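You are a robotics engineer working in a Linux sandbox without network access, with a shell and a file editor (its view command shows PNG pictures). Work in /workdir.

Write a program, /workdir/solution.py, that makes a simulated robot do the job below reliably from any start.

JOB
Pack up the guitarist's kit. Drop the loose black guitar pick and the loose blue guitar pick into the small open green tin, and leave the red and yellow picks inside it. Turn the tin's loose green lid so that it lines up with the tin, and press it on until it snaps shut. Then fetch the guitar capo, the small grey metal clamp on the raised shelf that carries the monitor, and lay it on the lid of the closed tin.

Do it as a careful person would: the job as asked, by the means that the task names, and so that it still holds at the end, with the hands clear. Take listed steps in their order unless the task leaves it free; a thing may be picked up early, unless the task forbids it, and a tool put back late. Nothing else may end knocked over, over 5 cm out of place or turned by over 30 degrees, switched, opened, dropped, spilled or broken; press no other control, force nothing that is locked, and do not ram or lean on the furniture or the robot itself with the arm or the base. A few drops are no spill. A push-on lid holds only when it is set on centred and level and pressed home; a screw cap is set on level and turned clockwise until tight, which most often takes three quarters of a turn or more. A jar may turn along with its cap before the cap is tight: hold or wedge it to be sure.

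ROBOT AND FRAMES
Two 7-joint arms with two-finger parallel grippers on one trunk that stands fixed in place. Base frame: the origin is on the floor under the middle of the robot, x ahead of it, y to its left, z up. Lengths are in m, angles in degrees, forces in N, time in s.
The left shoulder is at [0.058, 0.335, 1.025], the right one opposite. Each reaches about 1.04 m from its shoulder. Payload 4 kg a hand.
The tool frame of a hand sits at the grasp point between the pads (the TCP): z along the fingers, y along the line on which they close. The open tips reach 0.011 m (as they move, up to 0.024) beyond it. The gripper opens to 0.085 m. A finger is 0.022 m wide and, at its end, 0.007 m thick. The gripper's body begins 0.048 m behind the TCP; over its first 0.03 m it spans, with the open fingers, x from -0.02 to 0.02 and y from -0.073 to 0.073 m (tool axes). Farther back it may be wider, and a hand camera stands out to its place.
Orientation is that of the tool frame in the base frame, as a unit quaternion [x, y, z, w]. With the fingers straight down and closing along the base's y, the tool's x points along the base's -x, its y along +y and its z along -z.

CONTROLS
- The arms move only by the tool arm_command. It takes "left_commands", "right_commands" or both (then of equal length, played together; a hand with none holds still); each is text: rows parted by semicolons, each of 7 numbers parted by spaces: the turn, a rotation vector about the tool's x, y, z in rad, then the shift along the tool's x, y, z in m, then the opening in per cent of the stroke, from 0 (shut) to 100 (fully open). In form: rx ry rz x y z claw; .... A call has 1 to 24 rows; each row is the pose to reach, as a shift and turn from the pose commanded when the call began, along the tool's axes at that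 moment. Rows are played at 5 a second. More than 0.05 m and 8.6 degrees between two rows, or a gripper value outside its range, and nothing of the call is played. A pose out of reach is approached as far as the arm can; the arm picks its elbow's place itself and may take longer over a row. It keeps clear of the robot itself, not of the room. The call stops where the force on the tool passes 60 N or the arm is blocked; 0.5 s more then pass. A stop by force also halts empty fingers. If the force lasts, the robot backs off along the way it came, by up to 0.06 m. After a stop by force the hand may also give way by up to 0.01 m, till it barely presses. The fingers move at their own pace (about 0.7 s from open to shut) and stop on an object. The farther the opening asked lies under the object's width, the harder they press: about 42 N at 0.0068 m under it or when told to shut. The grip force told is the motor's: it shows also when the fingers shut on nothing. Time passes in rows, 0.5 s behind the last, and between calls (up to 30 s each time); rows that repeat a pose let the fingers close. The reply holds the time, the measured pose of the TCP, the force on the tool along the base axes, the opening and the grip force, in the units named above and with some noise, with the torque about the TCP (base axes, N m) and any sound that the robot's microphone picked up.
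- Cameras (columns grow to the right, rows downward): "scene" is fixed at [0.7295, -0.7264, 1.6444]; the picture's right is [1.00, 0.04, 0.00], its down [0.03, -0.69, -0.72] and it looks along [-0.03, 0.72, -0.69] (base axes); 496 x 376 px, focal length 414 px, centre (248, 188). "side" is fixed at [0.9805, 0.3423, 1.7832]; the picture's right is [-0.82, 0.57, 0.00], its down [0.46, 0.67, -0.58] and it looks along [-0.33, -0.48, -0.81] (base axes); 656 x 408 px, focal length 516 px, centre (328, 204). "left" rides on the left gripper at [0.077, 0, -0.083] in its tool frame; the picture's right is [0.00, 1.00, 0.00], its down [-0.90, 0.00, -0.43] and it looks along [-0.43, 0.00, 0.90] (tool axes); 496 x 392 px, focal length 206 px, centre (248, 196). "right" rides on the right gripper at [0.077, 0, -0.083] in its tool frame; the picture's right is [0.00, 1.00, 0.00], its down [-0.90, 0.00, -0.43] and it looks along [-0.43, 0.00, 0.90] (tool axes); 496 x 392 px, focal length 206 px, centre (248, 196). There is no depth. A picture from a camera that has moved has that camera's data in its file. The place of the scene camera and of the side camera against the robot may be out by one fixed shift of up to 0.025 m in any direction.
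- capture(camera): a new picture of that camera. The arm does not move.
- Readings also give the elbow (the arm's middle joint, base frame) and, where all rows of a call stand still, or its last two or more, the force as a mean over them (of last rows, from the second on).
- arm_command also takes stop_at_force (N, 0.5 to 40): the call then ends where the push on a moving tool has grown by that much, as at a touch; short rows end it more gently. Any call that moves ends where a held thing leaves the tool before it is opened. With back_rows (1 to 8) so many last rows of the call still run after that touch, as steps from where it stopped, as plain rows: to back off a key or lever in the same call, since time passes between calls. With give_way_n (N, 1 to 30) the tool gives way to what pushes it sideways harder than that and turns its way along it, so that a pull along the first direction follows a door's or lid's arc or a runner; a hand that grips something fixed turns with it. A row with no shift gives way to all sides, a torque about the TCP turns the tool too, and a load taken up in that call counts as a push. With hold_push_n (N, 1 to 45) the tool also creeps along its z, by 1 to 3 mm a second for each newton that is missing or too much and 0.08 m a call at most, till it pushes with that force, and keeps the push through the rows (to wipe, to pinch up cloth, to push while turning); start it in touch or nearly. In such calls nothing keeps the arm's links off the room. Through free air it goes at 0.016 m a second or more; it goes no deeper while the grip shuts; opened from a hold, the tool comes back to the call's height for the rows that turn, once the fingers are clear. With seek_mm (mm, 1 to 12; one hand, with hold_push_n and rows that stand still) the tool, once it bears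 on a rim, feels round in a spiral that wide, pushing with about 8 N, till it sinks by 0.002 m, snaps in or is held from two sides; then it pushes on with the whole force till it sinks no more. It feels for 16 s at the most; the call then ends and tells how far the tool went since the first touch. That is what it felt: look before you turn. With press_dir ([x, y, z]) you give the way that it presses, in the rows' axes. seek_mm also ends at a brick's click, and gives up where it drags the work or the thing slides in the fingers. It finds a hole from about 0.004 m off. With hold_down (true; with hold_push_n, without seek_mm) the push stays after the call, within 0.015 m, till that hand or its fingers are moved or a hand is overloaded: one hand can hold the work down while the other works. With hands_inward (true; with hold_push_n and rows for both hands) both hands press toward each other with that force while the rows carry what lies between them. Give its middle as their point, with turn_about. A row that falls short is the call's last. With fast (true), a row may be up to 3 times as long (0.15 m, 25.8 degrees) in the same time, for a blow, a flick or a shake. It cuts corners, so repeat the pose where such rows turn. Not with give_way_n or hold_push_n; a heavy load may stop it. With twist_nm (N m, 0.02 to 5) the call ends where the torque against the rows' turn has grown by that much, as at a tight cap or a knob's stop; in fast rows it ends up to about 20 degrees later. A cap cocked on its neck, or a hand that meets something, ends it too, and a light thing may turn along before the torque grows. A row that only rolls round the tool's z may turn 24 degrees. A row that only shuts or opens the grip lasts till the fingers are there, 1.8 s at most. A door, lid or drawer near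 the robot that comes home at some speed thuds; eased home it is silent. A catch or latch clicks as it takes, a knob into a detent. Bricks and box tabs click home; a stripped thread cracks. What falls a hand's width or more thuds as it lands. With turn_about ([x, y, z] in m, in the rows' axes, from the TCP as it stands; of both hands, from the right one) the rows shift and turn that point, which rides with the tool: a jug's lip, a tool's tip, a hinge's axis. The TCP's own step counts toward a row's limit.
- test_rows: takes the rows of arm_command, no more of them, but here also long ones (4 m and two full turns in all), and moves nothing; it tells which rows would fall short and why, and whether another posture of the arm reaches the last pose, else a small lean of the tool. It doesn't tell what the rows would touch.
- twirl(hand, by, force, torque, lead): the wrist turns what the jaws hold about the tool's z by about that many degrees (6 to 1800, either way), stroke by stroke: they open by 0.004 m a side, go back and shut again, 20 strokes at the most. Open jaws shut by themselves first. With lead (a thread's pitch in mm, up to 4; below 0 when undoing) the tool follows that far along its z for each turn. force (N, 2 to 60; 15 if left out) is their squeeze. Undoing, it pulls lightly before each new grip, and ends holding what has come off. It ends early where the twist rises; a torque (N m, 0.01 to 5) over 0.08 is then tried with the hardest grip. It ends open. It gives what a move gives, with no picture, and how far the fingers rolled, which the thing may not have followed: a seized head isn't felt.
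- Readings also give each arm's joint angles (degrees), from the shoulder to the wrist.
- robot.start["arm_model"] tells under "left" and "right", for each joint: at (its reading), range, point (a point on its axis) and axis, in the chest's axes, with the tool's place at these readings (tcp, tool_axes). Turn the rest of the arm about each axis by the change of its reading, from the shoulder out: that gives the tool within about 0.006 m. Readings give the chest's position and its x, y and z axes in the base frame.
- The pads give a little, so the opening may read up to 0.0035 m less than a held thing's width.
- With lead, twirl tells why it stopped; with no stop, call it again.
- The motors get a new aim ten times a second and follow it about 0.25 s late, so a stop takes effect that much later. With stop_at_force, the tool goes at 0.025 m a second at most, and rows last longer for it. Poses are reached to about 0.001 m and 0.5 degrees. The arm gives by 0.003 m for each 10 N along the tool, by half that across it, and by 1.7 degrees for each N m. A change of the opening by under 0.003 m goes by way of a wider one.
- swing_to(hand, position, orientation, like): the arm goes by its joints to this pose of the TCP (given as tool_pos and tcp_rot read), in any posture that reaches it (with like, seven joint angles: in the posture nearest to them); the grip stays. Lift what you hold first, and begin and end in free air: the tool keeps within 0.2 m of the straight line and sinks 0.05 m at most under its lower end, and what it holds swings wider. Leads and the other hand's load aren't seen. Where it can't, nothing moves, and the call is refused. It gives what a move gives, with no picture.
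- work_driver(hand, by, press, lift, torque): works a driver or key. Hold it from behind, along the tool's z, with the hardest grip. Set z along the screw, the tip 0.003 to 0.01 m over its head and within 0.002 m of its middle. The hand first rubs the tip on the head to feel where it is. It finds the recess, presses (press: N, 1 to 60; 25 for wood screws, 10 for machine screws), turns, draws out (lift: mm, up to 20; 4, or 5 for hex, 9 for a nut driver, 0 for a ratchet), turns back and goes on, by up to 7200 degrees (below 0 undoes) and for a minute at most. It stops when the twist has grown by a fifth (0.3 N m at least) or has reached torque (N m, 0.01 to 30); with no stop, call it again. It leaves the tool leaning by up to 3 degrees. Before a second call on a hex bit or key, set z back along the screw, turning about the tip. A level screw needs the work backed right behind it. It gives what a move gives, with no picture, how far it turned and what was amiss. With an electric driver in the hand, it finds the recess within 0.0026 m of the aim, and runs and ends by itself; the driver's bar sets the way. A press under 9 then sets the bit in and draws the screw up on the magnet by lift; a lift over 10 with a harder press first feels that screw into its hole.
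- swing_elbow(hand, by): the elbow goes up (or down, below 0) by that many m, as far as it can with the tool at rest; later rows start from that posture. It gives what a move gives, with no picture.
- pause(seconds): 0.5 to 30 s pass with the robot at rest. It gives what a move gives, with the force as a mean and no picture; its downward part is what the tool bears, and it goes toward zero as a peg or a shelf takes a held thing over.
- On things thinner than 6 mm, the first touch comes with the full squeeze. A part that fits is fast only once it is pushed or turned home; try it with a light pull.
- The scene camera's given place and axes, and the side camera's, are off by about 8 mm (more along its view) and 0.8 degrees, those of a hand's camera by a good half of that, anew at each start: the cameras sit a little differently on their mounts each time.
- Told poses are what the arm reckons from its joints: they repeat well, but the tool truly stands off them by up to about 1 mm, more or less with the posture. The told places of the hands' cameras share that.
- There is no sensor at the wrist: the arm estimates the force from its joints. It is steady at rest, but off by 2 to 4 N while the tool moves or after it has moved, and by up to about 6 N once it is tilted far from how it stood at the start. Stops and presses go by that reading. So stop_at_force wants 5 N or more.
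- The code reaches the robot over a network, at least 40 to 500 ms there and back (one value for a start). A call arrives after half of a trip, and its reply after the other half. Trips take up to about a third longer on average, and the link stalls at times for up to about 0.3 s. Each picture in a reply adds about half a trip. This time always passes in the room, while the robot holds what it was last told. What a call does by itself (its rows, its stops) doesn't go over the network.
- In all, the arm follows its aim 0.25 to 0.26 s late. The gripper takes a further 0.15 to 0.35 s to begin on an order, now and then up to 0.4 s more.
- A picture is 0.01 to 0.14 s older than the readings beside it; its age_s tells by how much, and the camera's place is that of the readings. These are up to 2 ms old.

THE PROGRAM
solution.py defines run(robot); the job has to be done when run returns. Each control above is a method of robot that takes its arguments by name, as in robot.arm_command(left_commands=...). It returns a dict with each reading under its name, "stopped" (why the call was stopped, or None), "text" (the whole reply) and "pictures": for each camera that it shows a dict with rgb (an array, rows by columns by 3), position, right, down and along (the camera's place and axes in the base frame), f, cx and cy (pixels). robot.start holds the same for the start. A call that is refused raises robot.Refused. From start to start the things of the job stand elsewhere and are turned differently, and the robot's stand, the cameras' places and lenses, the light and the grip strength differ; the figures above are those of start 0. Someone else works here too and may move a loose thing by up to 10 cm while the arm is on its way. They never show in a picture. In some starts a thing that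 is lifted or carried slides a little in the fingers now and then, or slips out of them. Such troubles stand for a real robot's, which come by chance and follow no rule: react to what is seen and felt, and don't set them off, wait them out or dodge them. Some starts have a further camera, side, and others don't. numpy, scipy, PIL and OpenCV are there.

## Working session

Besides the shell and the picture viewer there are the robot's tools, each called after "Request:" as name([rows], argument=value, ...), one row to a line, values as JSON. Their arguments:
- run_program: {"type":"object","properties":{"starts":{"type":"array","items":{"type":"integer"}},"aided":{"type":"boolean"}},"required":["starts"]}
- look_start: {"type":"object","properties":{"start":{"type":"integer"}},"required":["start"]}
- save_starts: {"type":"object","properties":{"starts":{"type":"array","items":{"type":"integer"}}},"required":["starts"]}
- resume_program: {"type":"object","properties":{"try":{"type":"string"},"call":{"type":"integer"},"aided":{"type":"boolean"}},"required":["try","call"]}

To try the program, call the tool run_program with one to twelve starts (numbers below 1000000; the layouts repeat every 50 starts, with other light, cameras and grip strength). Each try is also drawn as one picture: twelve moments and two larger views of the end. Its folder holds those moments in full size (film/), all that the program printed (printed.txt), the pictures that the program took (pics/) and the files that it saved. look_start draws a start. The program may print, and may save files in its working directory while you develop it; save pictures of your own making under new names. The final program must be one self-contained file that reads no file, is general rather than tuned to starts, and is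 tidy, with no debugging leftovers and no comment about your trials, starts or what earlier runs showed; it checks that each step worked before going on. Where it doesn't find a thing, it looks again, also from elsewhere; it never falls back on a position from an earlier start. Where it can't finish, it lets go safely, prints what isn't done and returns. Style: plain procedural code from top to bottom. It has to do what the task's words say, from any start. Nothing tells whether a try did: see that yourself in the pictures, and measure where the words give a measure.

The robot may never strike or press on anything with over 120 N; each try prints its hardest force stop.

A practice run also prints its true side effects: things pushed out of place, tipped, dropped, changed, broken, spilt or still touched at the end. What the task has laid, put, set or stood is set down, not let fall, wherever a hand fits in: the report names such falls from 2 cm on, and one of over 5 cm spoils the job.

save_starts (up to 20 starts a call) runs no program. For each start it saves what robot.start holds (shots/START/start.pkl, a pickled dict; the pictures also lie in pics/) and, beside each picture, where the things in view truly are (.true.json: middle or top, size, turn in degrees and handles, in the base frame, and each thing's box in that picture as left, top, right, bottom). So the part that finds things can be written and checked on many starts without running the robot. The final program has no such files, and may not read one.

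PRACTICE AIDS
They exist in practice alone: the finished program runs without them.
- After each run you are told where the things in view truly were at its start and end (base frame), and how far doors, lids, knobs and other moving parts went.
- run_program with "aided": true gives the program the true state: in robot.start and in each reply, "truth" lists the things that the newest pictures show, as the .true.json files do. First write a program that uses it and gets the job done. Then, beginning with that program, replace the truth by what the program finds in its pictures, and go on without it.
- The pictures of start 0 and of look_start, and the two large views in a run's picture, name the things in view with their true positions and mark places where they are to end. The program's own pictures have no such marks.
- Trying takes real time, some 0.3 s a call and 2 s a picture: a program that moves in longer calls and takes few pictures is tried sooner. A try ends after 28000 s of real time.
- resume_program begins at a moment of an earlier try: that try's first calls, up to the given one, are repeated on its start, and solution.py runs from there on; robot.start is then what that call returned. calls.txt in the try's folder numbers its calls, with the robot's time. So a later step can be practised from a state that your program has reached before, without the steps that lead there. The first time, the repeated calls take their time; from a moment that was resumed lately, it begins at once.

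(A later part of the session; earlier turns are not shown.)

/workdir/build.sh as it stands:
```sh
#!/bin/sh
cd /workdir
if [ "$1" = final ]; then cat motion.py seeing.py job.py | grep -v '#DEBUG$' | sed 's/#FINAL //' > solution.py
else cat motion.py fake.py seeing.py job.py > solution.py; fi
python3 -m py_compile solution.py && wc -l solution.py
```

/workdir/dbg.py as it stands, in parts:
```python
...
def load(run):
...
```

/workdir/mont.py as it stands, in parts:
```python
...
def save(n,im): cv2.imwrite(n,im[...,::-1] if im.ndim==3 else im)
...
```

Request:
run_program(starts=[40,41,42,43,44,45,46,47,48,49], aided=false)

```text
start 40: the program ran to its end; ended at 192 s after 96 calls; force stops 0; side effects: none; picture: runs/080_start40/film.png
truly, at the start (base frame, m): guitar pick middle [0.521, -0.133, 0.821], turned 3.0 degrees; pick tin middle [0.756, 0.096, 0.83], turned -8.0 degrees; guitar pick middle [0.713, 0.232, 0.821], turned 165.0 degrees; guitar capo middle [0.988, -0.358, 0.987], turned -93.0 degrees; tin lid middle [0.63, 0.15, 0.824], turned -90.0 degrees; fn key middle [0.71, -0.204, 0.827], slid to -0.0 (shut 0.0, open 0.002); ctrl key middle [0.71, -0.178, 0.827], slid to -0.0 (shut 0.0, open 0.002); alt key middle [0.71, -0.227, 0.827], slid to -0.0 (shut 0.0, open 0.002)
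truly, at the end (base frame, m): guitar pick middle [0.766, 0.098, 0.825], turned 31.0 degrees; pick tin middle [0.764, 0.097, 0.83], turned -8.0 degrees; guitar pick middle [0.764, 0.098, 0.826], turned 162.0 degrees; guitar capo middle [0.767, 0.1, 0.853], turned -69.0 degrees; tin lid middle [0.764, 0.097, 0.839], turned -8.0 degrees; gel wrist rest middle [0.596, -0.66, 0.828]; back arrow key middle [0.71, -0.453, 0.827], slid to -0.0 (shut 0.0, open 0.002); down arrow key middle [0.71, -0.471, 0.827], slid to -0.0 (shut 0.0, open 0.002); forward arrow key middle [0.71, -0.49, 0.827], slid to -0.0 (shut 0.0, open 0.002); second ctrl key middle [0.71, -0.426, 0.827], slid to -0.0 (shut 0.0, open 0.002); second fn key middle [0.71, -0.403, 0.827], slid to -0.0 (shut 0.0, open 0.002); keypad zero key middle [0.71, -0.522, 0.827], slid to -0.0 (shut 0.0, open 0.002); menu key middle [0.71, -0.382, 0.827], slid to -0.0 (shut 0.0, open 0.002); keypad dot key middle [0.71, -0.549, 0.827], slid to -0.0 (shut 0.0, open 0.002); second alt key middle [0.71, -0.359, 0.827], slid to -0.0 (shut 0.0, open 0.002); up arrow key middle [0.728, -0.471, 0.827], slid to -0.0 (shut 0.0, open 0.002)
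truly, parts that move: fn key slides from 0 (shut) to 2 (open) mm: -0 at the start, -0 to -0 on the way, -0 at the end; ctrl key slides from 0 (shut) to 2 (open) mm: -0 at the start, -0 to -0 on the way, -0 at the end; alt key slides from 0 (shut) to 2 (open) mm: -0 at the start, -0 to -0 on the way, -0 at the end; back arrow key slides from 0 (shut) to 2 (open) mm: -0 at the start, -0 to -0 on the way, -0 at the end; down arrow key slides from 0 (shut) to 2 (open) mm: -0 at the start, -0 to -0 on the way, -0 at the end; second ctrl key slides from 0 (shut) to 2 (open) mm: -0 at the start, -0 to -0 on the way, -0 at the end; forward arrow key slides from 0 (shut) to 2 (open) mm: -0 at the start, -0 to -0 on the way, -0 at the end; second fn key slides from 0 (shut) to 2 (open) mm: -0 at the start, -0 to -0 on the way, -0 at the end
Done.

start 41: the program ran to its end; ended at 196 s after 106 calls; force stops 0; side effects: none; picture: runs/080_start41/film.png
truly, at the start (base frame, m): guitar pick middle [0.645, 0.016, 0.821], turned 151.0 degrees; pick tin middle [0.626, 0.319, 0.83], turned 137.0 degrees; guitar pick middle [0.835, -0.022, 0.821], turned 148.0 degrees; guitar capo middle [0.988, -0.308, 0.987], turned -93.0 degrees; tin lid middle [0.63, 0.2, 0.824], turned -90.0 degrees
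truly, at the end (base frame, m): guitar pick middle [0.634, 0.317, 0.825], turned 179.0 degrees; pick tin middle [0.634, 0.316, 0.83], turned 136.0 degrees; guitar pick middle [0.635, 0.317, 0.826], turned 178.0 degrees; guitar capo middle [0.632, 0.32, 0.852], turned -29.0 degrees; tin lid middle [0.634, 0.316, 0.838], turned -44.0 degrees; gel wrist rest middle [0.596, -0.61, 0.828]; guitar pick middle [0.619, 0.304, 0.825], turned -134.0 degrees; guitar pick middle [0.644, 0.33, 0.825], turned -134.0 degrees; pop filter middle [0.378, -0.865, 1.02], turned to -0.0 degrees (shut 0.0, open -60.0); second ctrl key middle [0.71, -0.376, 0.827], slid to -0.0 (shut 0.0, open 0.002); second fn key middle [0.71, -0.353, 0.827], slid to -0.0 (shut 0.0, open 0.002); menu key middle [0.71, -0.332, 0.827], slid to -0.0 (shut 0.0, open 0.002); second shift key middle [0.728, -0.364, 0.827], slid to -0.0 (shut 0.0, open 0.002); second alt key middle [0.71, -0.309, 0.827], slid to -0.0 (shut 0.0, open 0.002); instant print middle [0.825, 0.472, 0.981], turned -86.0 degrees; slash key middle [0.728, -0.33, 0.827], slid to -0.0 (shut 0.0, open 0.002)
truly, parts that move: keypad zero key slides from 0 (shut) to 2 (open) mm: -0 at the start, -0 to -0 on the way, -0 at the end; keypad dot key slides from 0 (shut) to 2 (open) mm: -0 at the start, -0 to -0 on the way, -0 at the end; second ctrl key slides from 0 (shut) to 2 (open) mm: -0 at the start, -0 to -0 on the way, -0 at the end; pop filter turns from 0 (shut) to -60 (open) degrees: -0 at the start, -0 to -0 on the way, -0 at the end; second fn key slides from 0 (shut) to 2 (open) mm: -0 at the start, -0 to -0 on the way, -0 at the end; keypad enter key slides from 0 (shut) to 2 (open) mm: -0 at the start, -0 to -0 on the way,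 -0 at the end; menu key slides from 0 (shut) to 2 (open) mm: -0 at the start, -0 to -0 on the way, -0 at the end; second shift key slides from 0 (shut) to 2 (open) mm: -0 at the start, -0 to -0 on the way, -0 at the end
Done.

start 42: the program ran to its end; ended at 502 s after 267 calls; force stops 13, the hardest at 78 N; side effects: none; picture: runs/080_start42/film.png
truly, at the start (base frame, m): guitar pick middle [0.64, 0.108, 0.821], turned -174.0 degrees; pick tin middle [0.622, 0.025, 0.83], turned -135.0 degrees; guitar pick middle [0.788, 0.35, 0.821], turned 119.0 degrees; guitar capo middle [0.988, -0.308, 0.987], turned -93.0 degrees; tin lid middle [0.63, 0.2, 0.824], turned -90.0 degrees
truly, at the end (base frame, m): guitar pick middle [0.622, 0.024, 0.826], turned -147.0 degrees; pick tin middle [0.622, 0.025, 0.83], turned -135.0 degrees; guitar pick middle [0.827, 0.403, 0.821], turned 86.0 degrees; guitar capo middle [0.988, -0.308, 0.987], turned -93.0 degrees; tin lid middle [0.63, 0.2, 0.824], turned -90.0 degrees; gel wrist rest middle [0.596, -0.609, 0.828]; keypad zero key middle [0.71, -0.471, 0.827], slid to -0.0 (shut 0.0, open 0.002); pop filter middle [0.378, -0.865, 1.02], turned to -0.0 degrees (shut 0.0, open -60.0); keypad enter key middle [0.719, -0.517, 0.827], slid to -0.0 (shut 0.0, open 0.002); second shift key middle [0.728, -0.364, 0.827], slid to -0.0 (shut 0.0, open 0.002); instant print middle [0.825, 0.472, 0.981], turned -86.0 degrees; enter key middle [0.747, -0.369, 0.827], slid to -0.0 (shut 0.0, open 0.002)
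truly, parts that move: forward arrow key slides from 0 (shut) to 2 (open) mm: -0 at the start, -0 to -0 on the way, -0 at the end; keypad zero key slides from 0 (shut) to 2 (open) mm: -0 at the start, -0 to -0 on the way, -0 at the end; keypad dot key slides from 0 (shut) to 2 (open) mm: -0 at the start, -0 to -0 on the way, -0 at the end; second ctrl key slides from 0 (shut) to 2 (open) mm: -0 at the start, -0 to -0 on the way, -0 at the end; pop filter turns from 0 (shut) to -60 (open) degrees: -0 at the start, -0 to -0 on the way, -0 at the end; keypad enter key slides from 0 (shut) to 2 (open) mm: -0 at the start, -0 to -0 on the way, -0 at the end; up arrow key slides from 0 (shut) to 2 (open) mm: -0 at the start, -0 to -0 on the way, -0 at the end; keypad two key slides from 0 (shut) to 2 (open) mm: -0 at the start, -0 to -0 on the way, -0 at the end
Not done: blue pick into the tin, lid pressed on, capo on the lid

start 43: the program ran to its end; ended at 219 s after 101 calls; force stops 0; side effects: none; picture: runs/080_start43/film.png
truly, at the start (base frame, m): guitar pick middle [0.558, 0.131, 0.821], turned -17.0 degrees; pick tin middle [0.73, 0.11, 0.83], turned -77.0 degrees; guitar pick middle [0.839, 0.345, 0.821], turned 165.0 degrees; guitar capo middle [0.988, -0.308, 0.987], turned -93.0 degrees; tin lid middle [0.63, 0.2, 0.824], turned -90.0 degrees
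truly, at the end (base frame, m): guitar pick middle [0.736, 0.103, 0.826], turned -21.0 degrees; pick tin middle [0.737, 0.104, 0.83], turned -78.0 degrees; guitar pick middle [0.742, 0.104, 0.827], turned 96.0 degrees; guitar capo middle [0.738, 0.108, 0.853], turned -49.0 degrees; tin lid middle [0.737, 0.104, 0.839], turned -78.0 degrees; gel wrist rest middle [0.596, -0.61, 0.828]; pop filter middle [0.378, -0.865, 1.02], turned to -0.0 degrees (shut 0.0, open -60.0); keypad zero key middle [0.71, -0.472, 0.827], slid to -0.0 (shut 0.0, open 0.002); forward arrow key middle [0.71, -0.44, 0.827], slid to -0.0 (shut 0.0, open 0.002); down arrow key middle [0.71, -0.421, 0.827], slid to -0.0 (shut 0.0, open 0.002); back arrow key middle [0.71, -0.403, 0.827], slid to -0.0 (shut 0.0, open 0.002); second ctrl key middle [0.71, -0.376, 0.827], slid to -0.0 (shut 0.0, open 0.002); second fn key middle [0.71, -0.353, 0.827], slid to -0.0 (shut 0.0, open 0.002); keypad one key middle [0.728, -0.462, 0.827], slid to -0.0 (shut 0.0, open 0.002); up arrow key middle [0.728, -0.421, 0.827], slid to -0.0 (shut 0.0, open 0.002); menu key middle [0.71, -0.332, 0.827], slid to -0.0 (shut 0.0, open 0.002)
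truly, parts that move: forward arrow key slides from 0 (shut) to 2 (open) mm: -0 at the start, -0 to -0 on the way, -0 at the end; keypad zero key slides from 0 (shut) to 2 (open) mm: -0 at the start, -0 to -0 on the way, -0 at the end; down arrow key slides from 0 (shut) to 2 (open) mm: -0 at the start, -0 to -0 on the way, -0 at the end; back arrow key slides from 0 (shut) to 2 (open) mm: -0 at the start, -0 to -0 on the way, -0 at the end; second ctrl key slides from 0 (shut) to 2 (open) mm: -0 at the start, -0 to -0 on the way, -0 at the end; pop filter turns from 0 (shut) to -60 (open) degrees: -0 at the start, -0 to -0 on the way, -0 at the end; second fn key slides from 0 (shut) to 2 (open) mm: -0 at the start, -0 to -0 on the way, -0 at the end; keypad enter key slides from 0 (shut) to 2 (open) mm: -0 at the start, -0 to -0 on the way, -0 at the end
Done.

start 44: the program ran to its end; ended at 182 s after 100 calls; force stops 0; side effects: none; picture: runs/080_start44/film.png
truly, at the start (base frame, m): guitar pick middle [0.565, -0.113, 0.821], turned 60.0 degrees; pick tin middle [0.692, -0.092, 0.83], turned 39.0 degrees; guitar pick middle [0.57, -0.071, 0.821], turned 106.0 degrees; guitar capo middle [0.988, -0.358, 0.987], turned -93.0 degrees; tin lid middle [0.63, 0.15, 0.824], turned -90.0 degrees
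truly, at the end (base frame, m): guitar pick middle [0.7, -0.094, 0.826], turned 21.0 degrees; pick tin middle [0.699, -0.092, 0.83], turned 38.0 degrees; guitar pick middle [0.7, -0.093, 0.827], turned 145.0 degrees; guitar capo middle [0.699, -0.089, 0.852], turned -60.0 degrees; tin lid middle [0.699, -0.092, 0.838], turned -142.0 degrees; gel wrist rest middle [0.596, -0.66, 0.828]; back arrow key middle [0.71, -0.453, 0.827], slid to -0.0 (shut 0.0, open 0.002); down arrow key middle [0.71, -0.471, 0.827], slid to -0.0 (shut 0.0, open 0.002); forward arrow key middle [0.71, -0.49, 0.827], slid to -0.0 (shut 0.0, open 0.002); second ctrl key middle [0.71, -0.426, 0.827], slid to -0.0 (shut 0.0, open 0.002); second fn key middle [0.71, -0.403, 0.827], slid to -0.0 (shut 0.0, open 0.002); keypad zero key middle [0.71, -0.522, 0.827], slid to -0.0 (shut 0.0, open 0.002); menu key middle [0.71, -0.382, 0.827], slid to -0.0 (shut 0.0, open 0.002); keypad dot key middle [0.71, -0.549, 0.827], slid to -0.0 (shut 0.0, open 0.002); second alt key middle [0.71, -0.359, 0.827], slid to -0.0 (shut 0.0, open 0.002); up arrow key middle [0.728, -0.471, 0.827], slid to -0.0 (shut 0.0, open 0.002)
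truly, parts that move: back arrow key slides from 0 (shut) to 2 (open) mm: -0 at the start, -0 to -0 on the way, -0 at the end; down arrow key slides from 0 (shut) to 2 (open) mm: -0 at the start, -0 to -0 on the way, -0 at the end; second ctrl key slides from 0 (shut) to 2 (open) mm: -0 at the start, -0 to -0 on the way, -0 at the end; forward arrow key slides from 0 (shut) to 2 (open) mm: -0 at the start, -0 to -0 on the way, -0 at the end; second fn key slides from 0 (shut) to 2 (open) mm: -0 at the start, -0 to -0 on the way, -0 at the end; menu key slides from 0 (shut) to 2 (open) mm: -0 at the start, -0 to -0 on the way, -0 at the end; keypad zero key slides from 0 (shut) to 2 (open) mm: -0 at the start, -0 to -0 on the way, -0 at the end; second alt key slides from 0 (shut) to 2 (open) mm: -0 at the start, -0 to -0 on the way, -0 at the end
Done.

start 45: the program ran to its end; ended at 206 s after 110 calls; force stops 0; side effects: none; picture: runs/080_start45/film.png
truly, at the start (base frame, m): guitar pick middle [0.698, -0.024, 0.821], turned -154.0 degrees; pick tin middle [0.627, -0.075, 0.83], turned 96.0 degrees; guitar pick middle [0.595, 0.366, 0.821], turned 68.0 degrees; guitar capo middle [0.988, -0.308, 0.987], turned -93.0 degrees; tin lid middle [0.63, 0.2, 0.824], turned -90.0 degrees
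truly, at the end (base frame, m): guitar pick middle [0.631, -0.077, 0.825], turned -156.0 degrees; pick tin middle [0.631, -0.078, 0.83], turned 95.0 degrees; guitar pick middle [0.63, -0.078, 0.826], turned -36.0 degrees; guitar capo middle [0.628, -0.074, 0.852], turned -49.0 degrees; tin lid middle [0.631, -0.078, 0.838], turned -85.0 degrees; gel wrist rest middle [0.596, -0.609, 0.828]; keypad zero key middle [0.71, -0.471, 0.827], slid to -0.0 (shut 0.0, open 0.002); forward arrow key middle [0.71, -0.439, 0.827], slid to -0.0 (shut 0.0, open 0.002); pop filter middle [0.378, -0.865, 1.02], turned to -0.0 degrees (shut 0.0, open -60.0); down arrow key middle [0.71, -0.421, 0.827], slid to -0.0 (shut 0.0, open 0.002); keypad dot key middle [0.71, -0.499, 0.827], slid to -0.0 (shut 0.0, open 0.002); back arrow key middle [0.71, -0.403, 0.827], slid to -0.0 (shut 0.0, open 0.002); second ctrl key middle [0.71, -0.375, 0.827], slid to -0.0 (shut 0.0, open 0.002); keypad enter key middle [0.719, -0.517, 0.827], slid to -0.0 (shut 0.0, open 0.002); second fn key middle [0.71, -0.353, 0.827], slid to -0.0 (shut 0.0, open 0.002); keypad one key middle [0.728, -0.462, 0.827], slid to -0.0 (shut 0.0, open 0.002)
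truly, parts that move: forward arrow key slides from 0 (shut) to 2 (open) mm: -0 at the start, -0 to -0 on the way, -0 at the end; keypad zero key slides from 0 (shut) to 2 (open) mm: -0 at the start, -0 to -0 on the way, -0 at the end; down arrow key slides from 0 (shut) to 2 (open) mm: -0 at the start, -0 to -0 on the way, -0 at the end; back arrow key slides from 0 (shut) to 2 (open) mm: -0 at the start, -0 to -0 on the way, -0 at the end; keypad dot key slides from 0 (shut) to 2 (open) mm: -0 at the start, -0 to -0 on the way, -0 at the end; second ctrl key slides from 0 (shut) to 2 (open) mm: -0 at the start, -0 to -0 on the way, -0 at the end; pop filter turns from 0 (shut) to -60 (open) degrees: -0 at the start, -0 to -0 on the way, -0 at the end; second fn key slides from 0 (shut) to 2 (open) mm: -0 at the start, -0 to -0 on the way, -0 at the end
Done.

start 46: the program ran to its end; ended at 314 s after 161 calls; force stops 0; side effects: none; picture: runs/080_start46/film.png
truly, at the start (base frame, m): guitar pick middle [0.765, 0.148, 0.821], turned -98.0 degrees; pick tin middle [0.537, 0.115, 0.83], turned -118.0 degrees; guitar pick middle [0.735, 0.37, 0.821], turned 153.0 degrees; guitar capo middle [0.988, -0.258, 0.987], turned -93.0 degrees; tin lid middle [0.63, 0.25, 0.824], turned -90.0 degrees; guitar pick middle [0.521, 0.121, 0.825], turned -28.0 degrees; guitar pick middle [0.553, 0.104, 0.825], turned -28.0 degrees
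truly, at the end (base frame, m): guitar pick middle [0.534, 0.117, 0.826], turned -69.0 degrees; pick tin middle [0.543, 0.118, 0.83], turned -117.0 degrees; guitar pick middle [0.545, 0.116, 0.826], turned 157.0 degrees; guitar capo middle [0.542, 0.121, 0.852], turned -39.0 degrees; tin lid middle [0.543, 0.118, 0.838], turned -117.0 degrees; gel wrist rest middle [0.596, -0.56, 0.828]; pop filter middle [0.378, -0.815, 1.02], turned to -0.0 degrees (shut 0.0, open -60.0); keypad zero key middle [0.71, -0.422, 0.827], slid to -0.0 (shut 0.0, open 0.002); second ctrl key middle [0.71, -0.326, 0.827], slid to -0.0 (shut 0.0, open 0.002); instant print middle [0.825, 0.522, 0.981], turned -86.0 degrees
truly, parts that move: pop filter turns from 0 (shut) to -60 (open) degrees: -0 at the start, -0 to -0 on the way, -0 at the end; keypad enter key slides from 0 (shut) to 2 (open) mm: -0 at the start, -0 to -0 on the way, -0 at the end; second ctrl key slides from 0 (shut) to 2 (open) mm: -0 at the start, -0 to -0 on the way, -0 at the end; second fn key slides from 0 (shut) to 2 (open) mm: -0 at the start, -0 to -0 on the way, -0 at the end; keypad four key slides from 0 (shut) to 2 (open) mm: -0 at the start, -0 to -0 on the way, -0 at the end; menu key slides from 0 (shut) to 2 (open) mm: -0 at the start, -0 to -0 on the way, -0 at the end; second shift key slides from 0 (shut) to 2 (open) mm: -0 at the start, -0 to -0 on the way, -0 at the end; ctrl key slides from 0 (shut) to 2 (open) mm: -0 at the start, -0 to -0 on the way, -0 at the end
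Done.

start 47: the program ran to its end; ended at 244 s after 112 calls; force stops 0; side effects: none; picture: runs/080_start47/film.png
truly, at the start (base frame, m): guitar pick middle [0.775, -0.057, 0.821], turned -10.0 degrees; pick tin middle [0.657, 0.026, 0.83], turned -44.0 degrees; guitar pick middle [0.843, 0.092, 0.821], turned 174.0 degrees; guitar capo middle [0.988, -0.308, 0.987], turned -93.0 degrees; tin lid middle [0.63, 0.2, 0.824], turned -90.0 degrees
truly, at the end (base frame, m): guitar pick middle [0.663, 0.027, 0.826], turned 30.0 degrees; pick tin middle [0.664, 0.027, 0.83], turned -44.0 degrees; guitar pick middle [0.667, 0.026, 0.827], turned 128.0 degrees; guitar capo middle [0.666, 0.031, 0.853], turned -69.0 degrees; tin lid middle [0.664, 0.026, 0.839], turned -44.0 degrees; gel wrist rest middle [0.596, -0.609, 0.828]; pop filter middle [0.378, -0.865, 1.02], turned to -0.0 degrees (shut 0.0, open -60.0); keypad zero key middle [0.71, -0.471, 0.827], slid to -0.0 (shut 0.0, open 0.002); second shift key middle [0.728, -0.364, 0.827], slid to -0.0 (shut 0.0, open 0.002); second alt key middle [0.71, -0.309, 0.827], slid to -0.0 (shut 0.0, open 0.002); instant print middle [0.825, 0.472, 0.981], turned -86.0 degrees
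truly, parts that move: keypad zero key slides from 0 (shut) to 2 (open) mm: -0 at the start, -0 to -0 on the way, -0 at the end; keypad dot key slides from 0 (shut) to 2 (open) mm: -0 at the start, -0 to -0 on the way, -0 at the end; second ctrl key slides from 0 (shut) to 2 (open) mm: -0 at the start, -0 to -0 on the way, -0 at the end; pop filter turns from 0 (shut) to -60 (open) degrees: -0 at the start, -0 to -0 on the way, -0 at the end; keypad enter key slides from 0 (shut) to 2 (open) mm: -0 at the start, -0 to -0 on the way, -0 at the end; keypad one key slides from 0 (shut) to 2 (open) mm: -0 at the start, -0 to -0 on the way, -0 at the end; keypad two key slides from 0 (shut) to 2 (open) mm: -0 at the start, -0 to -0 on the way, -0 at the end; menu key slides from 0 (shut) to 2 (open) mm: -0 at the start, -0 to -0 on the way, -0 at the end
Done.

start 48: the program ran to its end; ended at 391 s after 188 calls; force stops 0; side effects: none; picture: runs/080_start48/film.png
truly, at the start (base frame, m): guitar pick middle [0.656, -0.098, 0.821], turned 43.0 degrees; pick tin middle [0.765, 0.05, 0.83], turned 70.0 degrees; guitar pick middle [0.613, 0.022, 0.821], turned -99.0 degrees; guitar capo middle [0.988, -0.308, 0.987], turned -93.0 degrees; tin lid middle [0.63, 0.2, 0.824], turned -90.0 degrees
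truly, at the end (base frame, m): guitar pick middle [0.77, 0.048, 0.826], turned 30.0 degrees; pick tin middle [0.769, 0.046, 0.83], turned 71.0 degrees; guitar pick middle [0.769, 0.049, 0.827], turned -151.0 degrees; guitar capo middle [0.763, 0.047, 0.853], turned -21.0 degrees; tin lid middle [0.77, 0.046, 0.839], turned -109.0 degrees; gel wrist rest middle [0.596, -0.61, 0.828]; pop filter middle [0.378, -0.865, 1.02], turned to -0.0 degrees (shut 0.0, open -60.0); keypad zero key middle [0.71, -0.472, 0.827], slid to -0.0 (shut 0.0, open 0.002); forward arrow key middle [0.71, -0.44, 0.827], slid to -0.0 (shut 0.0, open 0.002); keypad dot key middle [0.71, -0.499, 0.827], slid to -0.0 (shut 0.0, open 0.002); down arrow key middle [0.71, -0.421, 0.827], slid to -0.0 (shut 0.0, open 0.002); back arrow key middle [0.71, -0.403, 0.827], slid to -0.0 (shut 0.0, open 0.002); second ctrl key middle [0.71, -0.376, 0.827], slid to -0.0 (shut 0.0, open 0.002); keypad enter key middle [0.719, -0.517, 0.827], slid to -0.0 (shut 0.0, open 0.002); keypad one key middle [0.728, -0.462, 0.827], slid to -0.0 (shut 0.0, open 0.002); second fn key middle [0.71, -0.353, 0.827], slid to -0.0 (shut 0.0, open 0.002)
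truly, parts that move: forward arrow key slides from 0 (shut) to 2 (open) mm: -0 at the start, -0 to -0 on the way, -0 at the end; keypad zero key slides from 0 (shut) to 2 (open) mm: -0 at the start, -0 to -0 on the way, -0 at the end; down arrow key slides from 0 (shut) to 2 (open) mm: -0 at the start, -0 to -0 on the way, -0 at the end; back arrow key slides from 0 (shut) to 2 (open) mm: -0 at the start, -0 to -0 on the way, -0 at the end; keypad dot key slides from 0 (shut) to 2 (open) mm: -0 at the start, -0 to -0 on the way, -0 at the end; pop filter turns from 0 (shut) to -60 (open) degrees: -0 at the start, -0 to -0 on the way, -0 at the end; second ctrl key slides from 0 (shut) to 2 (open) mm: -0 at the start, -0 to -0 on the way, -0 at the end; second fn key slides from 0 (shut) to 2 (open) mm: -0 at the start, -0 to -0 on the way, -0 at the end
Done.

start 49: the program ran to its end; ended at 287 s after 135 calls; force stops 0; side effects: none; picture: runs/080_start49/film.png
truly, at the start (base frame, m): guitar pick middle [0.773, 0.077, 0.821], turned -175.0 degrees; pick tin middle [0.536, -0.044, 0.83], turned 168.0 degrees; guitar pick middle [0.797, 0.242, 0.821], turned -71.0 degrees; guitar capo middle [0.988, -0.308, 0.987], turned -93.0 degrees; tin lid middle [0.63, 0.2, 0.824], turned -90.0 degrees; guitar pick middle [0.53, -0.062, 0.825], turned -102.0 degrees; guitar pick middle [0.538, -0.027, 0.825], turned -102.0 degrees
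truly, at the end (base frame, m): guitar pick middle [0.543, -0.038, 0.826], turned -147.0 degrees; pick tin middle [0.543, -0.041, 0.83], turned 170.0 degrees; guitar pick middle [0.541, -0.042, 0.827], turned -37.0 degrees; guitar capo middle [0.542, -0.035, 0.852], turned -68.0 degrees; tin lid middle [0.543, -0.041, 0.838], turned 170.0 degrees; gel wrist rest middle [0.596, -0.609, 0.828]; pop filter middle [0.378, -0.865, 1.02], turned to -0.0 degrees (shut 0.0, open -60.0); keypad zero key middle [0.71, -0.471, 0.827], slid to -0.0 (shut 0.0, open 0.002); forward arrow key middle [0.71, -0.439, 0.827], slid to -0.0 (shut 0.0, open 0.002); down arrow key middle [0.71, -0.421, 0.827], slid to -0.0 (shut 0.0, open 0.002); back arrow key middle [0.71, -0.403, 0.827], slid to -0.0 (shut 0.0, open 0.002); second ctrl key middle [0.71, -0.375, 0.827], slid to -0.0 (shut 0.0, open 0.002); second fn key middle [0.71, -0.353, 0.827], slid to -0.0 (shut 0.0, open 0.002); keypad one key middle [0.728, -0.462, 0.827], slid to -0.0 (shut 0.0, open 0.002); keypad two key middle [0.728, -0.481, 0.827], slid to -0.0 (shut 0.0, open 0.002); up arrow key middle [0.728, -0.421, 0.827], slid to -0.0 (shut 0.0, open 0.002)
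truly, parts that move: forward arrow key slides from 0 (shut) to 2 (open) mm: -0 at the start, -0 to -0 on the way, -0 at the end; keypad zero key slides from 0 (shut) to 2 (open) mm: -0 at the start, -0 to -0 on the way, -0 at the end; down arrow key slides from 0 (shut) to 2 (open) mm: -0 at the start, -0 to -0 on the way, -0 at the end; back arrow key slides from 0 (shut) to 2 (open) mm: -0 at the start, -0 to -0 on the way, -0 at the end; keypad dot key slides from 0 (shut) to 2 (open) mm: -0 at the start, -0 to -0 on the way, -0 at the end; second ctrl key slides from 0 (shut) to 2 (open) mm: -0 at the start, -0 to -0 on the way, -0 at the end; second fn key slides from 0 (shut) to 2 (open) mm: -0 at the start, -0 to -0 on the way, -0 at the end; keypad enter key slides from 0 (shut) to 2 (open) mm: -0 at the start, -0 to -0 on the way, -0 at the end
Done.
```

View /workdir/runs/080_start42/film.png

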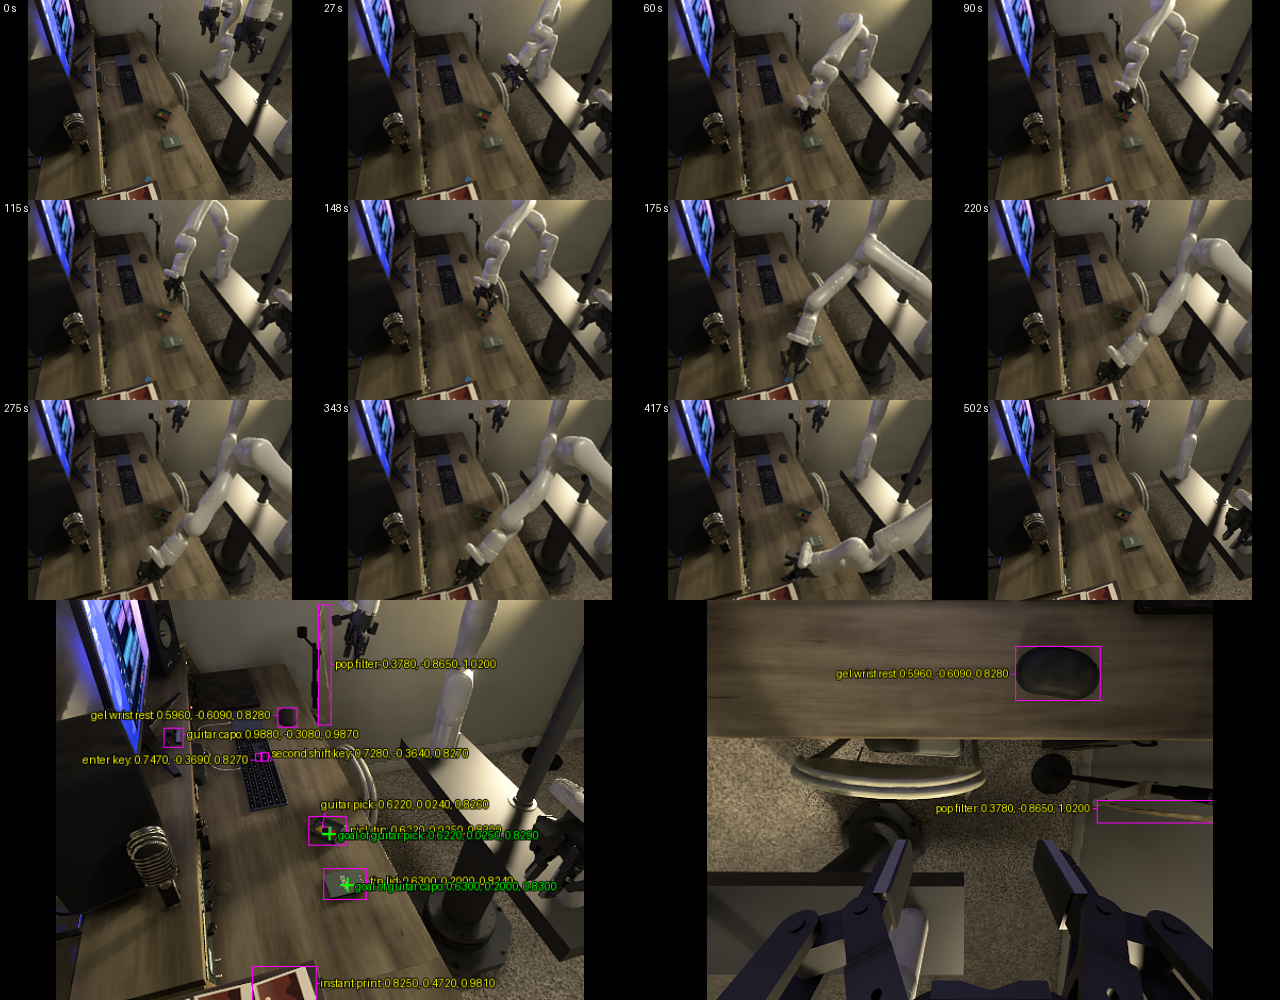

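```bash
cd /workdir; ls runs/080_start42 runs/080_start42/pics | head -120; head -c 1500 runs/080_start42/calls.txt; cat runs/080_start42/printed.txt
```

```text
runs/080_start42:
calls.txt
film
film.png
pics
printed.txt
solution.py

runs/080_start42/pics:
000_left.json
000_left.png
000_right.json
000_right.png
000_scene.json
000_scene.png
000_side.json
000_side.png
007_left.json
007_left.png
009_left.json
009_left.png
012_left.json
012_left.png
016_right.json
016_right.png
018_right.json
018_right.png
021_right.json
021_right.png
025_right.json
025_right.png
034_right.json
034_right.png
036_right.json
036_right.png
039_right.json
039_right.png
041_right.json
041_right.png
044_right.json
044_right.png
046_right.json
046_right.png
049_right.json
049_right.png
051_right.json
051_right.png
062_right.json
062_right.png
064_right.json
064_right.png
073_right.json
073_right.png
075_right.json
075_right.png
078_right.json
078_right.png
085_right.json
085_right.png
092_left.json
092_left.png
100_left.json
100_left.png
111_left.json
111_left.png
115_left.json
115_left.png
121_left.json
121_left.png
127_left.json
127_left.png
132_left.json
132_left.png
138_left.json
138_left.png
143_left.json
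143_left.png
149_left.json
149_left.png
155_left.json
155_left.png
160_left.json
160_left.png
166_left.json
166_left.png
171_left.json
171_left.png
177_left.json
177_left.png
182_left.json
182_left.png
190_left.json
190_left.png
197_left.json
197_left.png
200_left.json
200_left.png
208_left.json
208_left.png
213_left.json
213_left.png
216_left.json
216_left.png
230_left.json
230_left.png
236_left.json
236_left.png
243_left.json
243_left.png
250_left.json
250_left.png
258_left.json
258_left.png
264_left.json
264_left.png
267_left.json
267_left.png
275_left.json
275_left.png
281_left.json
1 5.6 s arm_command
2 6.8 s arm_command
3 12.6 s arm_command
4 14.0 s arm_command
5 14.5 s capture
6 16.5 s arm_command
7 17.0 s capture
8 19.0 s arm_command
9 19.5 s capture
10 23.8 s arm_command
11 27.5 s arm_command
12 28.0 s capture
13 30.1 s arm_command
14 30.5 s capture
15 32.5 s arm_command
16 33.0 s capture
17 52.3 s arm_command
18 53.7 s arm_command
19 54.2 s capture
20 56.9 s arm_command
21 59.6 s arm_command
22 61.2 s arm_command
23 62.7 s arm_command
24 64.3 s arm_command
25 66.5 s arm_command
26 67.0 s capture
27 70.4 s arm_command
28 70.9 s capture
29 74.3 s arm_command
30 74.8 s capture
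31 78.1 s arm_command
32 78.6 s capture
33 82.0 s arm_command
34 82.4 s capture
35 85.7 s arm_command
36 86.2 s capture
37 89.5 s arm_command
38 90.0 s capture
39 93.3 s arm_command
40 93.8 s capture
41 97.2 s arm_command
42 100.8 s arm_command
43 102.3 s arm_command
44 103.7 s arm_command
45 105.5 s arm_command
46 106.7 s arm_command
47 108.5 s arm_command
48 109.0 s capture
49 112.1 s arm_command
50 112.6 s capture
51 115.4 s arm_command
52 118.0 s arm_command
53 119.5 s arm_command
54 121.1 s arm_command
55 122.7 s arm_command
56 125.1 s arm_command
57 125.6 s capture
58 128.8 s arm_command
59 129.2 s capture
60 132.8 s arm_command
61 133.2 s capture
62 135.9 s arm_command
63 138.5 s arm_command
64 140.3 s arm_command
65 141.5 s arm_command
66 143.5 s arm_command
67 143.9 s capture
68 147.7 s arm_command
69 152.4 s arm_command
70 155.8 s arm_command
71 157.2 s arm_command
72 Not done: blue pick into the tin, lid pressed on, capo on the lid
```

```bash
cd /workdir && ./build.sh && cat tr.sh && cat fake.py && grep -n 'DEBUG' motion.py | head -40
```

```text
1488 solution.py
#!/bin/sh
sed 's/np.float64//g; s/{.stop_at_force.: \([0-9]*\)}/s\1/; s/; the commanded pose is now the measured one//; s/err \[[^]]*\]//; s/stopped in row/row/' | cut -c1-${1:-170}
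import pickle,sys
np.set_printoptions(precision=4,suppress=True,linewidth=200)
LOG=[]; TXT=open('trace.txt','w')
def say(*a): print(*a,file=TXT,flush=True)
def trace(hand,goal,options):
    r=state['reply']; ax=goal[1]; az=np.degrees(np.arctan2(ax[0,1],-ax[1,1])); goal=np.array([*goal[0],az,np.degrees(np.arctan2(ax[:,2]@unit(az),-ax[2,2]))])
    if r.get('truth'): state['truth']=r['truth']
    extra=[l for l in r['text'].split('\n') if not l.startswith(('left','right','chest','time','stopped'))]
    st=r['stopped'] and ('TOUCH' if 'as much as was asked' in r['stopped'] else r['stopped'][:110])
    say('  %s t=%.0f'%(hand[0],r['time']),goal[:3],'%.0f %.0f'%tuple(goal[3:]),'err',((tcp(hand)-goal[:3])*1000).round(1),'F',r[hand+'_force'],'g',r[hand+'_finger_gap'],r[hand+'_finger_force'],st or '',extra or '',{k:v for k,v in options.items() if k!='press_dir'} or '','J',[round(a) for a in r[hand+'_joint angles']])
def log_view(hand,picture,reply):
    if 'heard' in reply.get('text',''): say('CAPTURE HEARD',reply['text'])
    f=sys._getframe(2); tag=f.f_code.co_name
    if tag=='look': tag=f.f_back.f_code.co_name
    if tag=='look_past_capo': tag='bring_capo'
    LOG.append(dict(pic=picture,hand=hand,tag=tag,gap=float(read(hand,'finger_gap')),force=float(read(hand,'finger_force')),pose=tool_pose(hand),truth=state.get('truth'),mount=state[hand].get('mount'),cast=state[hand].get('cast'),places={k:v.copy() for k,v in state['places'].items()}))
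    say('LOOK',len(LOG)-1,hand,tag)
def report(seen):
    for n,p in seen.items():
        msg=''
        ts=[t for t in state.get('truth') or [] if t['name']=={'tin':'pick tin','lid':'tin lid','closed tin':'tin lid','capo':'guitar capo'}.get(n,'guitar pick')]
        if ts and p is not None:
            t=min(ts,key=lambda t:apart(t['centre'],p)); pick=t['name']=='guitar pick'
            msg='off %s z %.1f turn %.1f tilt %s'%(((p[:2]-t['centre'][:2])*1000).round(1),(p[2]-t['foot_top_z'][1])*1000,wrap(p[3]-t['yaw']+(90 if pick else -90),360 if pick or n=='capo' else 180),t['tilt'])
        say('   saw',n,p,msg)
def dump(): pickle.dump(LOG,open('log.pkl','wb'))
221:        trace(hand, part[-1], options)#DEBUG
226:            if astray and not state['reply']['stopped']: say('ASTRAY')#DEBUG
276:    say('HEIGHT', hand, round(arm['too_high'] * 1000, 1))#DEBUG
292:        say('UNWIND', hand, state['reply']['stopped'], read(hand, 'joint angles'))#DEBUG
```

Request:
run_program(starts=[42], aided=true)

```text
start 42: the program ran to its end; ended at 232 s after 105 calls; force stops 0; side effects: none; picture: runs/081_start42/film.png
truly, at the start (base frame, m): guitar pick middle [0.64, 0.108, 0.821], turned -174.0 degrees; pick tin middle [0.622, 0.025, 0.83], turned -135.0 degrees; guitar pick middle [0.788, 0.35, 0.821], turned 119.0 degrees; guitar capo middle [0.988, -0.308, 0.987], turned -93.0 degrees; tin lid middle [0.63, 0.2, 0.824], turned -90.0 degrees
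truly, at the end (base frame, m): guitar pick middle [0.629, 0.024, 0.826], turned -150.0 degrees; pick tin middle [0.63, 0.025, 0.83], turned -136.0 degrees; guitar pick middle [0.633, 0.023, 0.827], turned 36.0 degrees; guitar capo middle [0.632, 0.03, 0.853], turned -49.0 degrees; tin lid middle [0.63, 0.025, 0.839], turned -136.0 degrees; gel wrist rest middle [0.596, -0.609, 0.828]; pop filter middle [0.378, -0.865, 1.02], turned to -0.0 degrees (shut 0.0, open -60.0); keypad zero key middle [0.71, -0.471, 0.827], slid to -0.0 (shut 0.0, open 0.002); keypad enter key middle [0.719, -0.517, 0.827], slid to -0.0 (shut 0.0, open 0.002); second shift key middle [0.728, -0.364, 0.827], slid to -0.0 (shut 0.0, open 0.002); instant print middle [0.825, 0.472, 0.981], turned -86.0 degrees
truly, parts that move: forward arrow key slides from 0 (shut) to 2 (open) mm: -0 at the start, -0 to -0 on the way, -0 at the end; keypad zero key slides from 0 (shut) to 2 (open) mm: -0 at the start, -0 to -0 on the way, -0 at the end; keypad dot key slides from 0 (shut) to 2 (open) mm: -0 at the start, -0 to -0 on the way, -0 at the end; second ctrl key slides from 0 (shut) to 2 (open) mm: -0 at the start, -0 to -0 on the way, -0 at the end; pop filter turns from 0 (shut) to -60 (open) degrees: -0 at the start, -0 to -0 on the way, -0 at the end; keypad enter key slides from 0 (shut) to 2 (open) mm: -0 at the start, -0 to -0 on the way, -0 at the end; up arrow key slides from 0 (shut) to 2 (open) mm: -0 at the start, -0 to -0 on the way, -0 at the end; keypad two key slides from 0 (shut) to 2 (open) mm: -0 at the start, -0 to -0 on the way, -0 at the end
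Done.
```

```bash
cd /workdir && sed -n 66,270p runs/080_start42/calls.txt | awk '{printf "%s %s %s | ", $1,$2,substr($4,1,3)} NR%10==0{print ""}'; echo; python3 - <<'E'
import json,glob,numpy as np
from PIL import Image,ImageDraw
fs=sorted(glob.glob('runs/080_start42/pics/*_left.png'))
fs=[f for f in fs if int(f.split('/')[-1][:3])>=92]
for f in fs:
    j=json.load(open(f[:-3]+'json'))
    print(f[-12:], np.round(j['position'],3), np.round(j['along'],2), np.round(j['right'],2))
print(j.keys())
W=Image.new('RGB',(496*3,392*3))
for i,f in enumerate(fs[:9]):
    im=Image.open(f).convert('RGB'); ImageDraw.Draw(im).text((5,5),f[-12:],fill='yellow'); W.paste(im,(496*(i%3),392*(i//3)))
W.save('v/a.png')
E
```

```text
66 143.5 arm | 67 143.9 cap | 68 147.7 arm | 69 152.4 arm | 70 155.8 arm | 71 157.2 arm | 72 157.7 cap | 73 160.1 arm | 74 162.6 arm | 75 164.2 arm | 
76 165.8 arm | 77 167.6 arm | 78 169.4 arm | 79 169.9 cap | 80 172.2 arm | 81 174.9 arm | 82 177.6 arm | 83 179.2 arm | 84 181.0 arm | 85 182.2 arm | 
86 184.7 arm | 87 186.1 arm | 88 186.6 cap | 89 188.4 arm | 90 190.0 arm | 91 191.4 arm | 92 191.9 cap | 93 194.2 arm | 94 196.4 arm | 95 197.7 arm | 
96 199.7 arm | 97 200.2 cap | 98 202.4 arm | 99 204.4 arm | 100 205.8 arm | 101 207.7 arm | 102 208.2 cap | 103 210.5 arm | 104 212.5 arm | 105 213.9 arm | 
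106 215.3 arm | 107 215.8 cap | 108 217.9 arm | 109 219.8 arm | 110 221.2 arm | 111 223.1 arm | 112 223.6 cap | 113 225.7 arm | 114 227.7 arm | 115 229.2 arm | 
116 230.6 arm | 117 231.1 cap | 118 233.3 arm | 119 235.5 arm | 120 236.9 arm | 121 238.8 arm | 122 239.3 cap | 123 241.4 arm | 124 243.3 arm | 125 244.7 arm | 
126 246.6 arm | 127 247.0 cap | 128 249.1 arm | 129 251.1 arm | 130 252.5 arm | 131 254.4 arm | 132 254.9 cap | 133 257.1 arm | 134 259.1 arm | 135 260.5 arm | 
136 262.4 arm | 137 262.9 cap | 138 265.1 arm | 139 267.4 arm | 140 268.8 arm | 141 270.7 arm | 142 271.1 cap | 143 273.2 arm | 144 275.1 arm | 145 276.5 arm | 
146 278.4 arm | 147 278.9 cap | 148 281.1 arm | 149 283.0 arm | 150 284.3 arm | 151 286.2 arm | 152 286.7 cap | 153 288.8 arm | 154 291.0 arm | 155 292.4 arm | 
156 293.6 arm | 157 296.6 arm | 158 298.2 arm | 159 298.7 cap | 160 301.0 arm | 161 302.5 arm | 162 304.5 arm | 163 305.7 arm | 164 307.9 arm | 165 308.4 cap | 
166 312.3 arm | 167 313.7 arm | 168 314.2 cap | 169 316.3 arm | 170 318.5 arm | 171 319.9 arm | 172 321.1 arm | 173 324.2 arm | 174 325.8 arm | 175 326.3 cap | 
176 328.3 arm | 177 329.9 arm | 178 331.9 arm | 179 334.3 arm | 180 334.8 cap | 181 338.7 arm | 182 340.1 arm | 183 340.6 cap | 184 342.6 arm | 185 345.0 arm | 
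186 346.4 arm | 187 347.6 arm | 188 350.0 arm | 189 352.1 arm | 190 353.3 arm | 191 357.4 arm | 192 372.6 swi | 193 376.0 arm | 194 377.3 arm | 195 377.8 cap | 
196 380.2 arm | 197 381.7 arm | 198 383.1 arm | 199 385.2 arm | 200 386.8 arm | 201 387.3 cap | 202 389.5 arm | 203 390.9 arm | 204 392.2 arm | 205 394.0 arm | 
206 395.6 arm | 207 396.1 cap | 208 398.3 arm | 209 400.2 arm | 210 401.6 arm | 211 402.8 arm | 212 404.9 arm | 213 406.3 arm | 214 406.8 cap | 215 408.9 arm | 
216 411.1 arm | 217 412.4 arm | 218 413.6 arm | 219 416.7 arm | 220 418.8 arm | 221 419.3 cap | 222 421.4 arm | 223 423.0 arm | 224 425.2 arm | 225 426.4 arm | 
226 428.9 arm | 227 429.4 cap | 228 433.2 arm | 229 434.6 arm | 230 435.0 cap | 231 437.1 arm | 232 439.4 arm | 233 440.7 arm | 234 441.9 arm | 235 444.4 arm | 
236 445.9 arm | 237 446.4 cap | 238 448.9 arm | 239 451.3 arm | 240 453.4 arm | 241 454.6 arm | 242 457.5 arm | 243 458.0 cap | 244 461.6 arm | 245 463.1 arm | 
246 463.5 cap | 247 465.5 arm | 248 467.7 arm | 249 469.1 arm | 250 470.3 arm | 251 473.2 arm | 252 474.8 arm | 253 475.3 cap | 254 477.4 arm | 255 479.0 arm | 
256 481.1 arm | 257 482.3 arm | 258 484.5 arm | 259 485.0 cap | 260 488.6 arm | 261 489.9 arm | 262 490.4 cap | 263 492.4 arm | 264 494.9 arm | 265 496.3 arm | 
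266 497.5 arm | 267 501.6 arm | 
092_left.png [0.768 0.329 0.984] [ 0.24  0.32 -0.92] [ 0.8  -0.61 -0.  ]
100_left.png [0.768 0.329 0.985] [ 0.24  0.32 -0.92] [ 0.81 -0.59 -0.  ]
111_left.png [0.76  0.346 0.986] [ 0.4   0.   -0.92] [ 0. -1.  0.]
115_left.png [0.813 0.385 0.99 ] [ 0.38  0.15 -0.91] [ 0.35 -0.94 -0.01]
121_left.png [0.813 0.386 0.986] [ 0.38  0.13 -0.92] [ 0.34 -0.94  0.01]
127_left.png [0.812 0.386 0.985] [ 0.38  0.13 -0.92] [ 0.34 -0.94  0.01]
132_left.png [0.812 0.386 0.984] [ 0.38  0.13 -0.92] [ 0.33 -0.94  0.01]
138_left.png [0.813 0.386 0.985] [ 0.38  0.13 -0.92] [ 0.33 -0.94  0.  ]
143_left.png [0.812 0.386 0.983] [ 0.38  0.12 -0.92] [ 0.33 -0.94  0.01]
149_left.png [0.812 0.386 0.983] [ 0.38  0.13 -0.92] [ 0.34 -0.94  0.01]
155_left.png [0.812 0.385 0.985] [ 0.38  0.13 -0.92] [ 0.33 -0.94 -0.  ]
160_left.png [0.812 0.386 0.985] [ 0.38  0.13 -0.91] [ 0.33 -0.94  0.  ]
166_left.png [0.812 0.386 0.983] [ 0.38  0.13 -0.92] [ 0.34 -0.94  0.01]
171_left.png [0.812 0.386 0.984] [ 0.38  0.12 -0.92] [ 0.33 -0.94  0.01]
177_left.png [0.813 0.385 0.986] [ 0.38  0.13 -0.92] [ 0.32 -0.95 -0.  ]
182_left.png [0.813 0.386 0.985] [ 0.38  0.14 -0.92] [ 0.34 -0.94  0.  ]
190_left.png [0.802 0.349 1.   ] [ 0.37 -0.15 -0.92] [-0.5  -0.86 -0.06]
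197_left.png [0.704 0.253 1.066] [ 0.08 -0.02 -1.  ] [-0.01 -1.    0.01]
200_left.png [0.814 0.386 0.987] [ 0.37  0.13 -0.92] [ 0.34 -0.94  0.01]
208_left.png [0.799 0.346 1.003] [ 0.39 -0.12 -0.91] [-0.52 -0.85 -0.11]
213_left.png [0.705 0.251 1.065] [ 0.07 -0.01 -1.  ] [-0.   -1.    0.01]
216_left.png [0.812 0.386 0.987] [ 0.37  0.14 -0.92] [ 0.35 -0.94 -0.  ]
230_left.png [0.745 0.423 1.026] [ 0.32 -0.09 -0.94] [-0.36 -0.93 -0.04]
236_left.png [0.784 0.387 1.007] [ 0.38  0.14 -0.92] [ 0.32 -0.95 -0.01]
243_left.png [0.76  0.387 1.003] [ 0.41 -0.01 -0.91] [-0.07 -1.   -0.02]
250_left.png [0.812 0.385 0.991] [ 0.38  0.13 -0.92] [ 0.34 -0.94  0.  ]
258_left.png [0.798 0.351 0.991] [ 0.31 -0.2  -0.93] [-0.52 -0.85  0.01]
264_left.png [0.705 0.251 1.065] [ 0.08 -0.01 -1.  ] [-0.   -1.    0.01]
267_left.png [0.811 0.385 0.988] [ 0.38  0.15 -0.92] [ 0.35 -0.94 -0.01]
275_left.png [0.787 0.35  0.985] [ 0.32 -0.14 -0.94] [-0.45 -0.9  -0.02]
281_left.png [0.703 0.256 1.065] [ 0.07 -0.02 -1.  ] [-0.02 -1.    0.02]
285_left.png [0.811 0.386 0.988] [ 0.38  0.14 -0.91] [ 0.35 -0.94  0.  ]
292_left.png [0.802 0.351 1.   ] [ 0.36 -0.16 -0.92] [-0.48 -0.88 -0.03]
298_left.png [0.704 0.253 1.066] [ 0.08 -0.01 -1.  ] [-0.   -1.    0.01]
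302_left.png [0.812 0.385 0.989] [ 0.38  0.13 -0.92] [ 0.34 -0.94  0.  ]
dict_keys(['position', 'right', 'down', 'along', 'f', 'cx', 'cy', 'age_s'])
```

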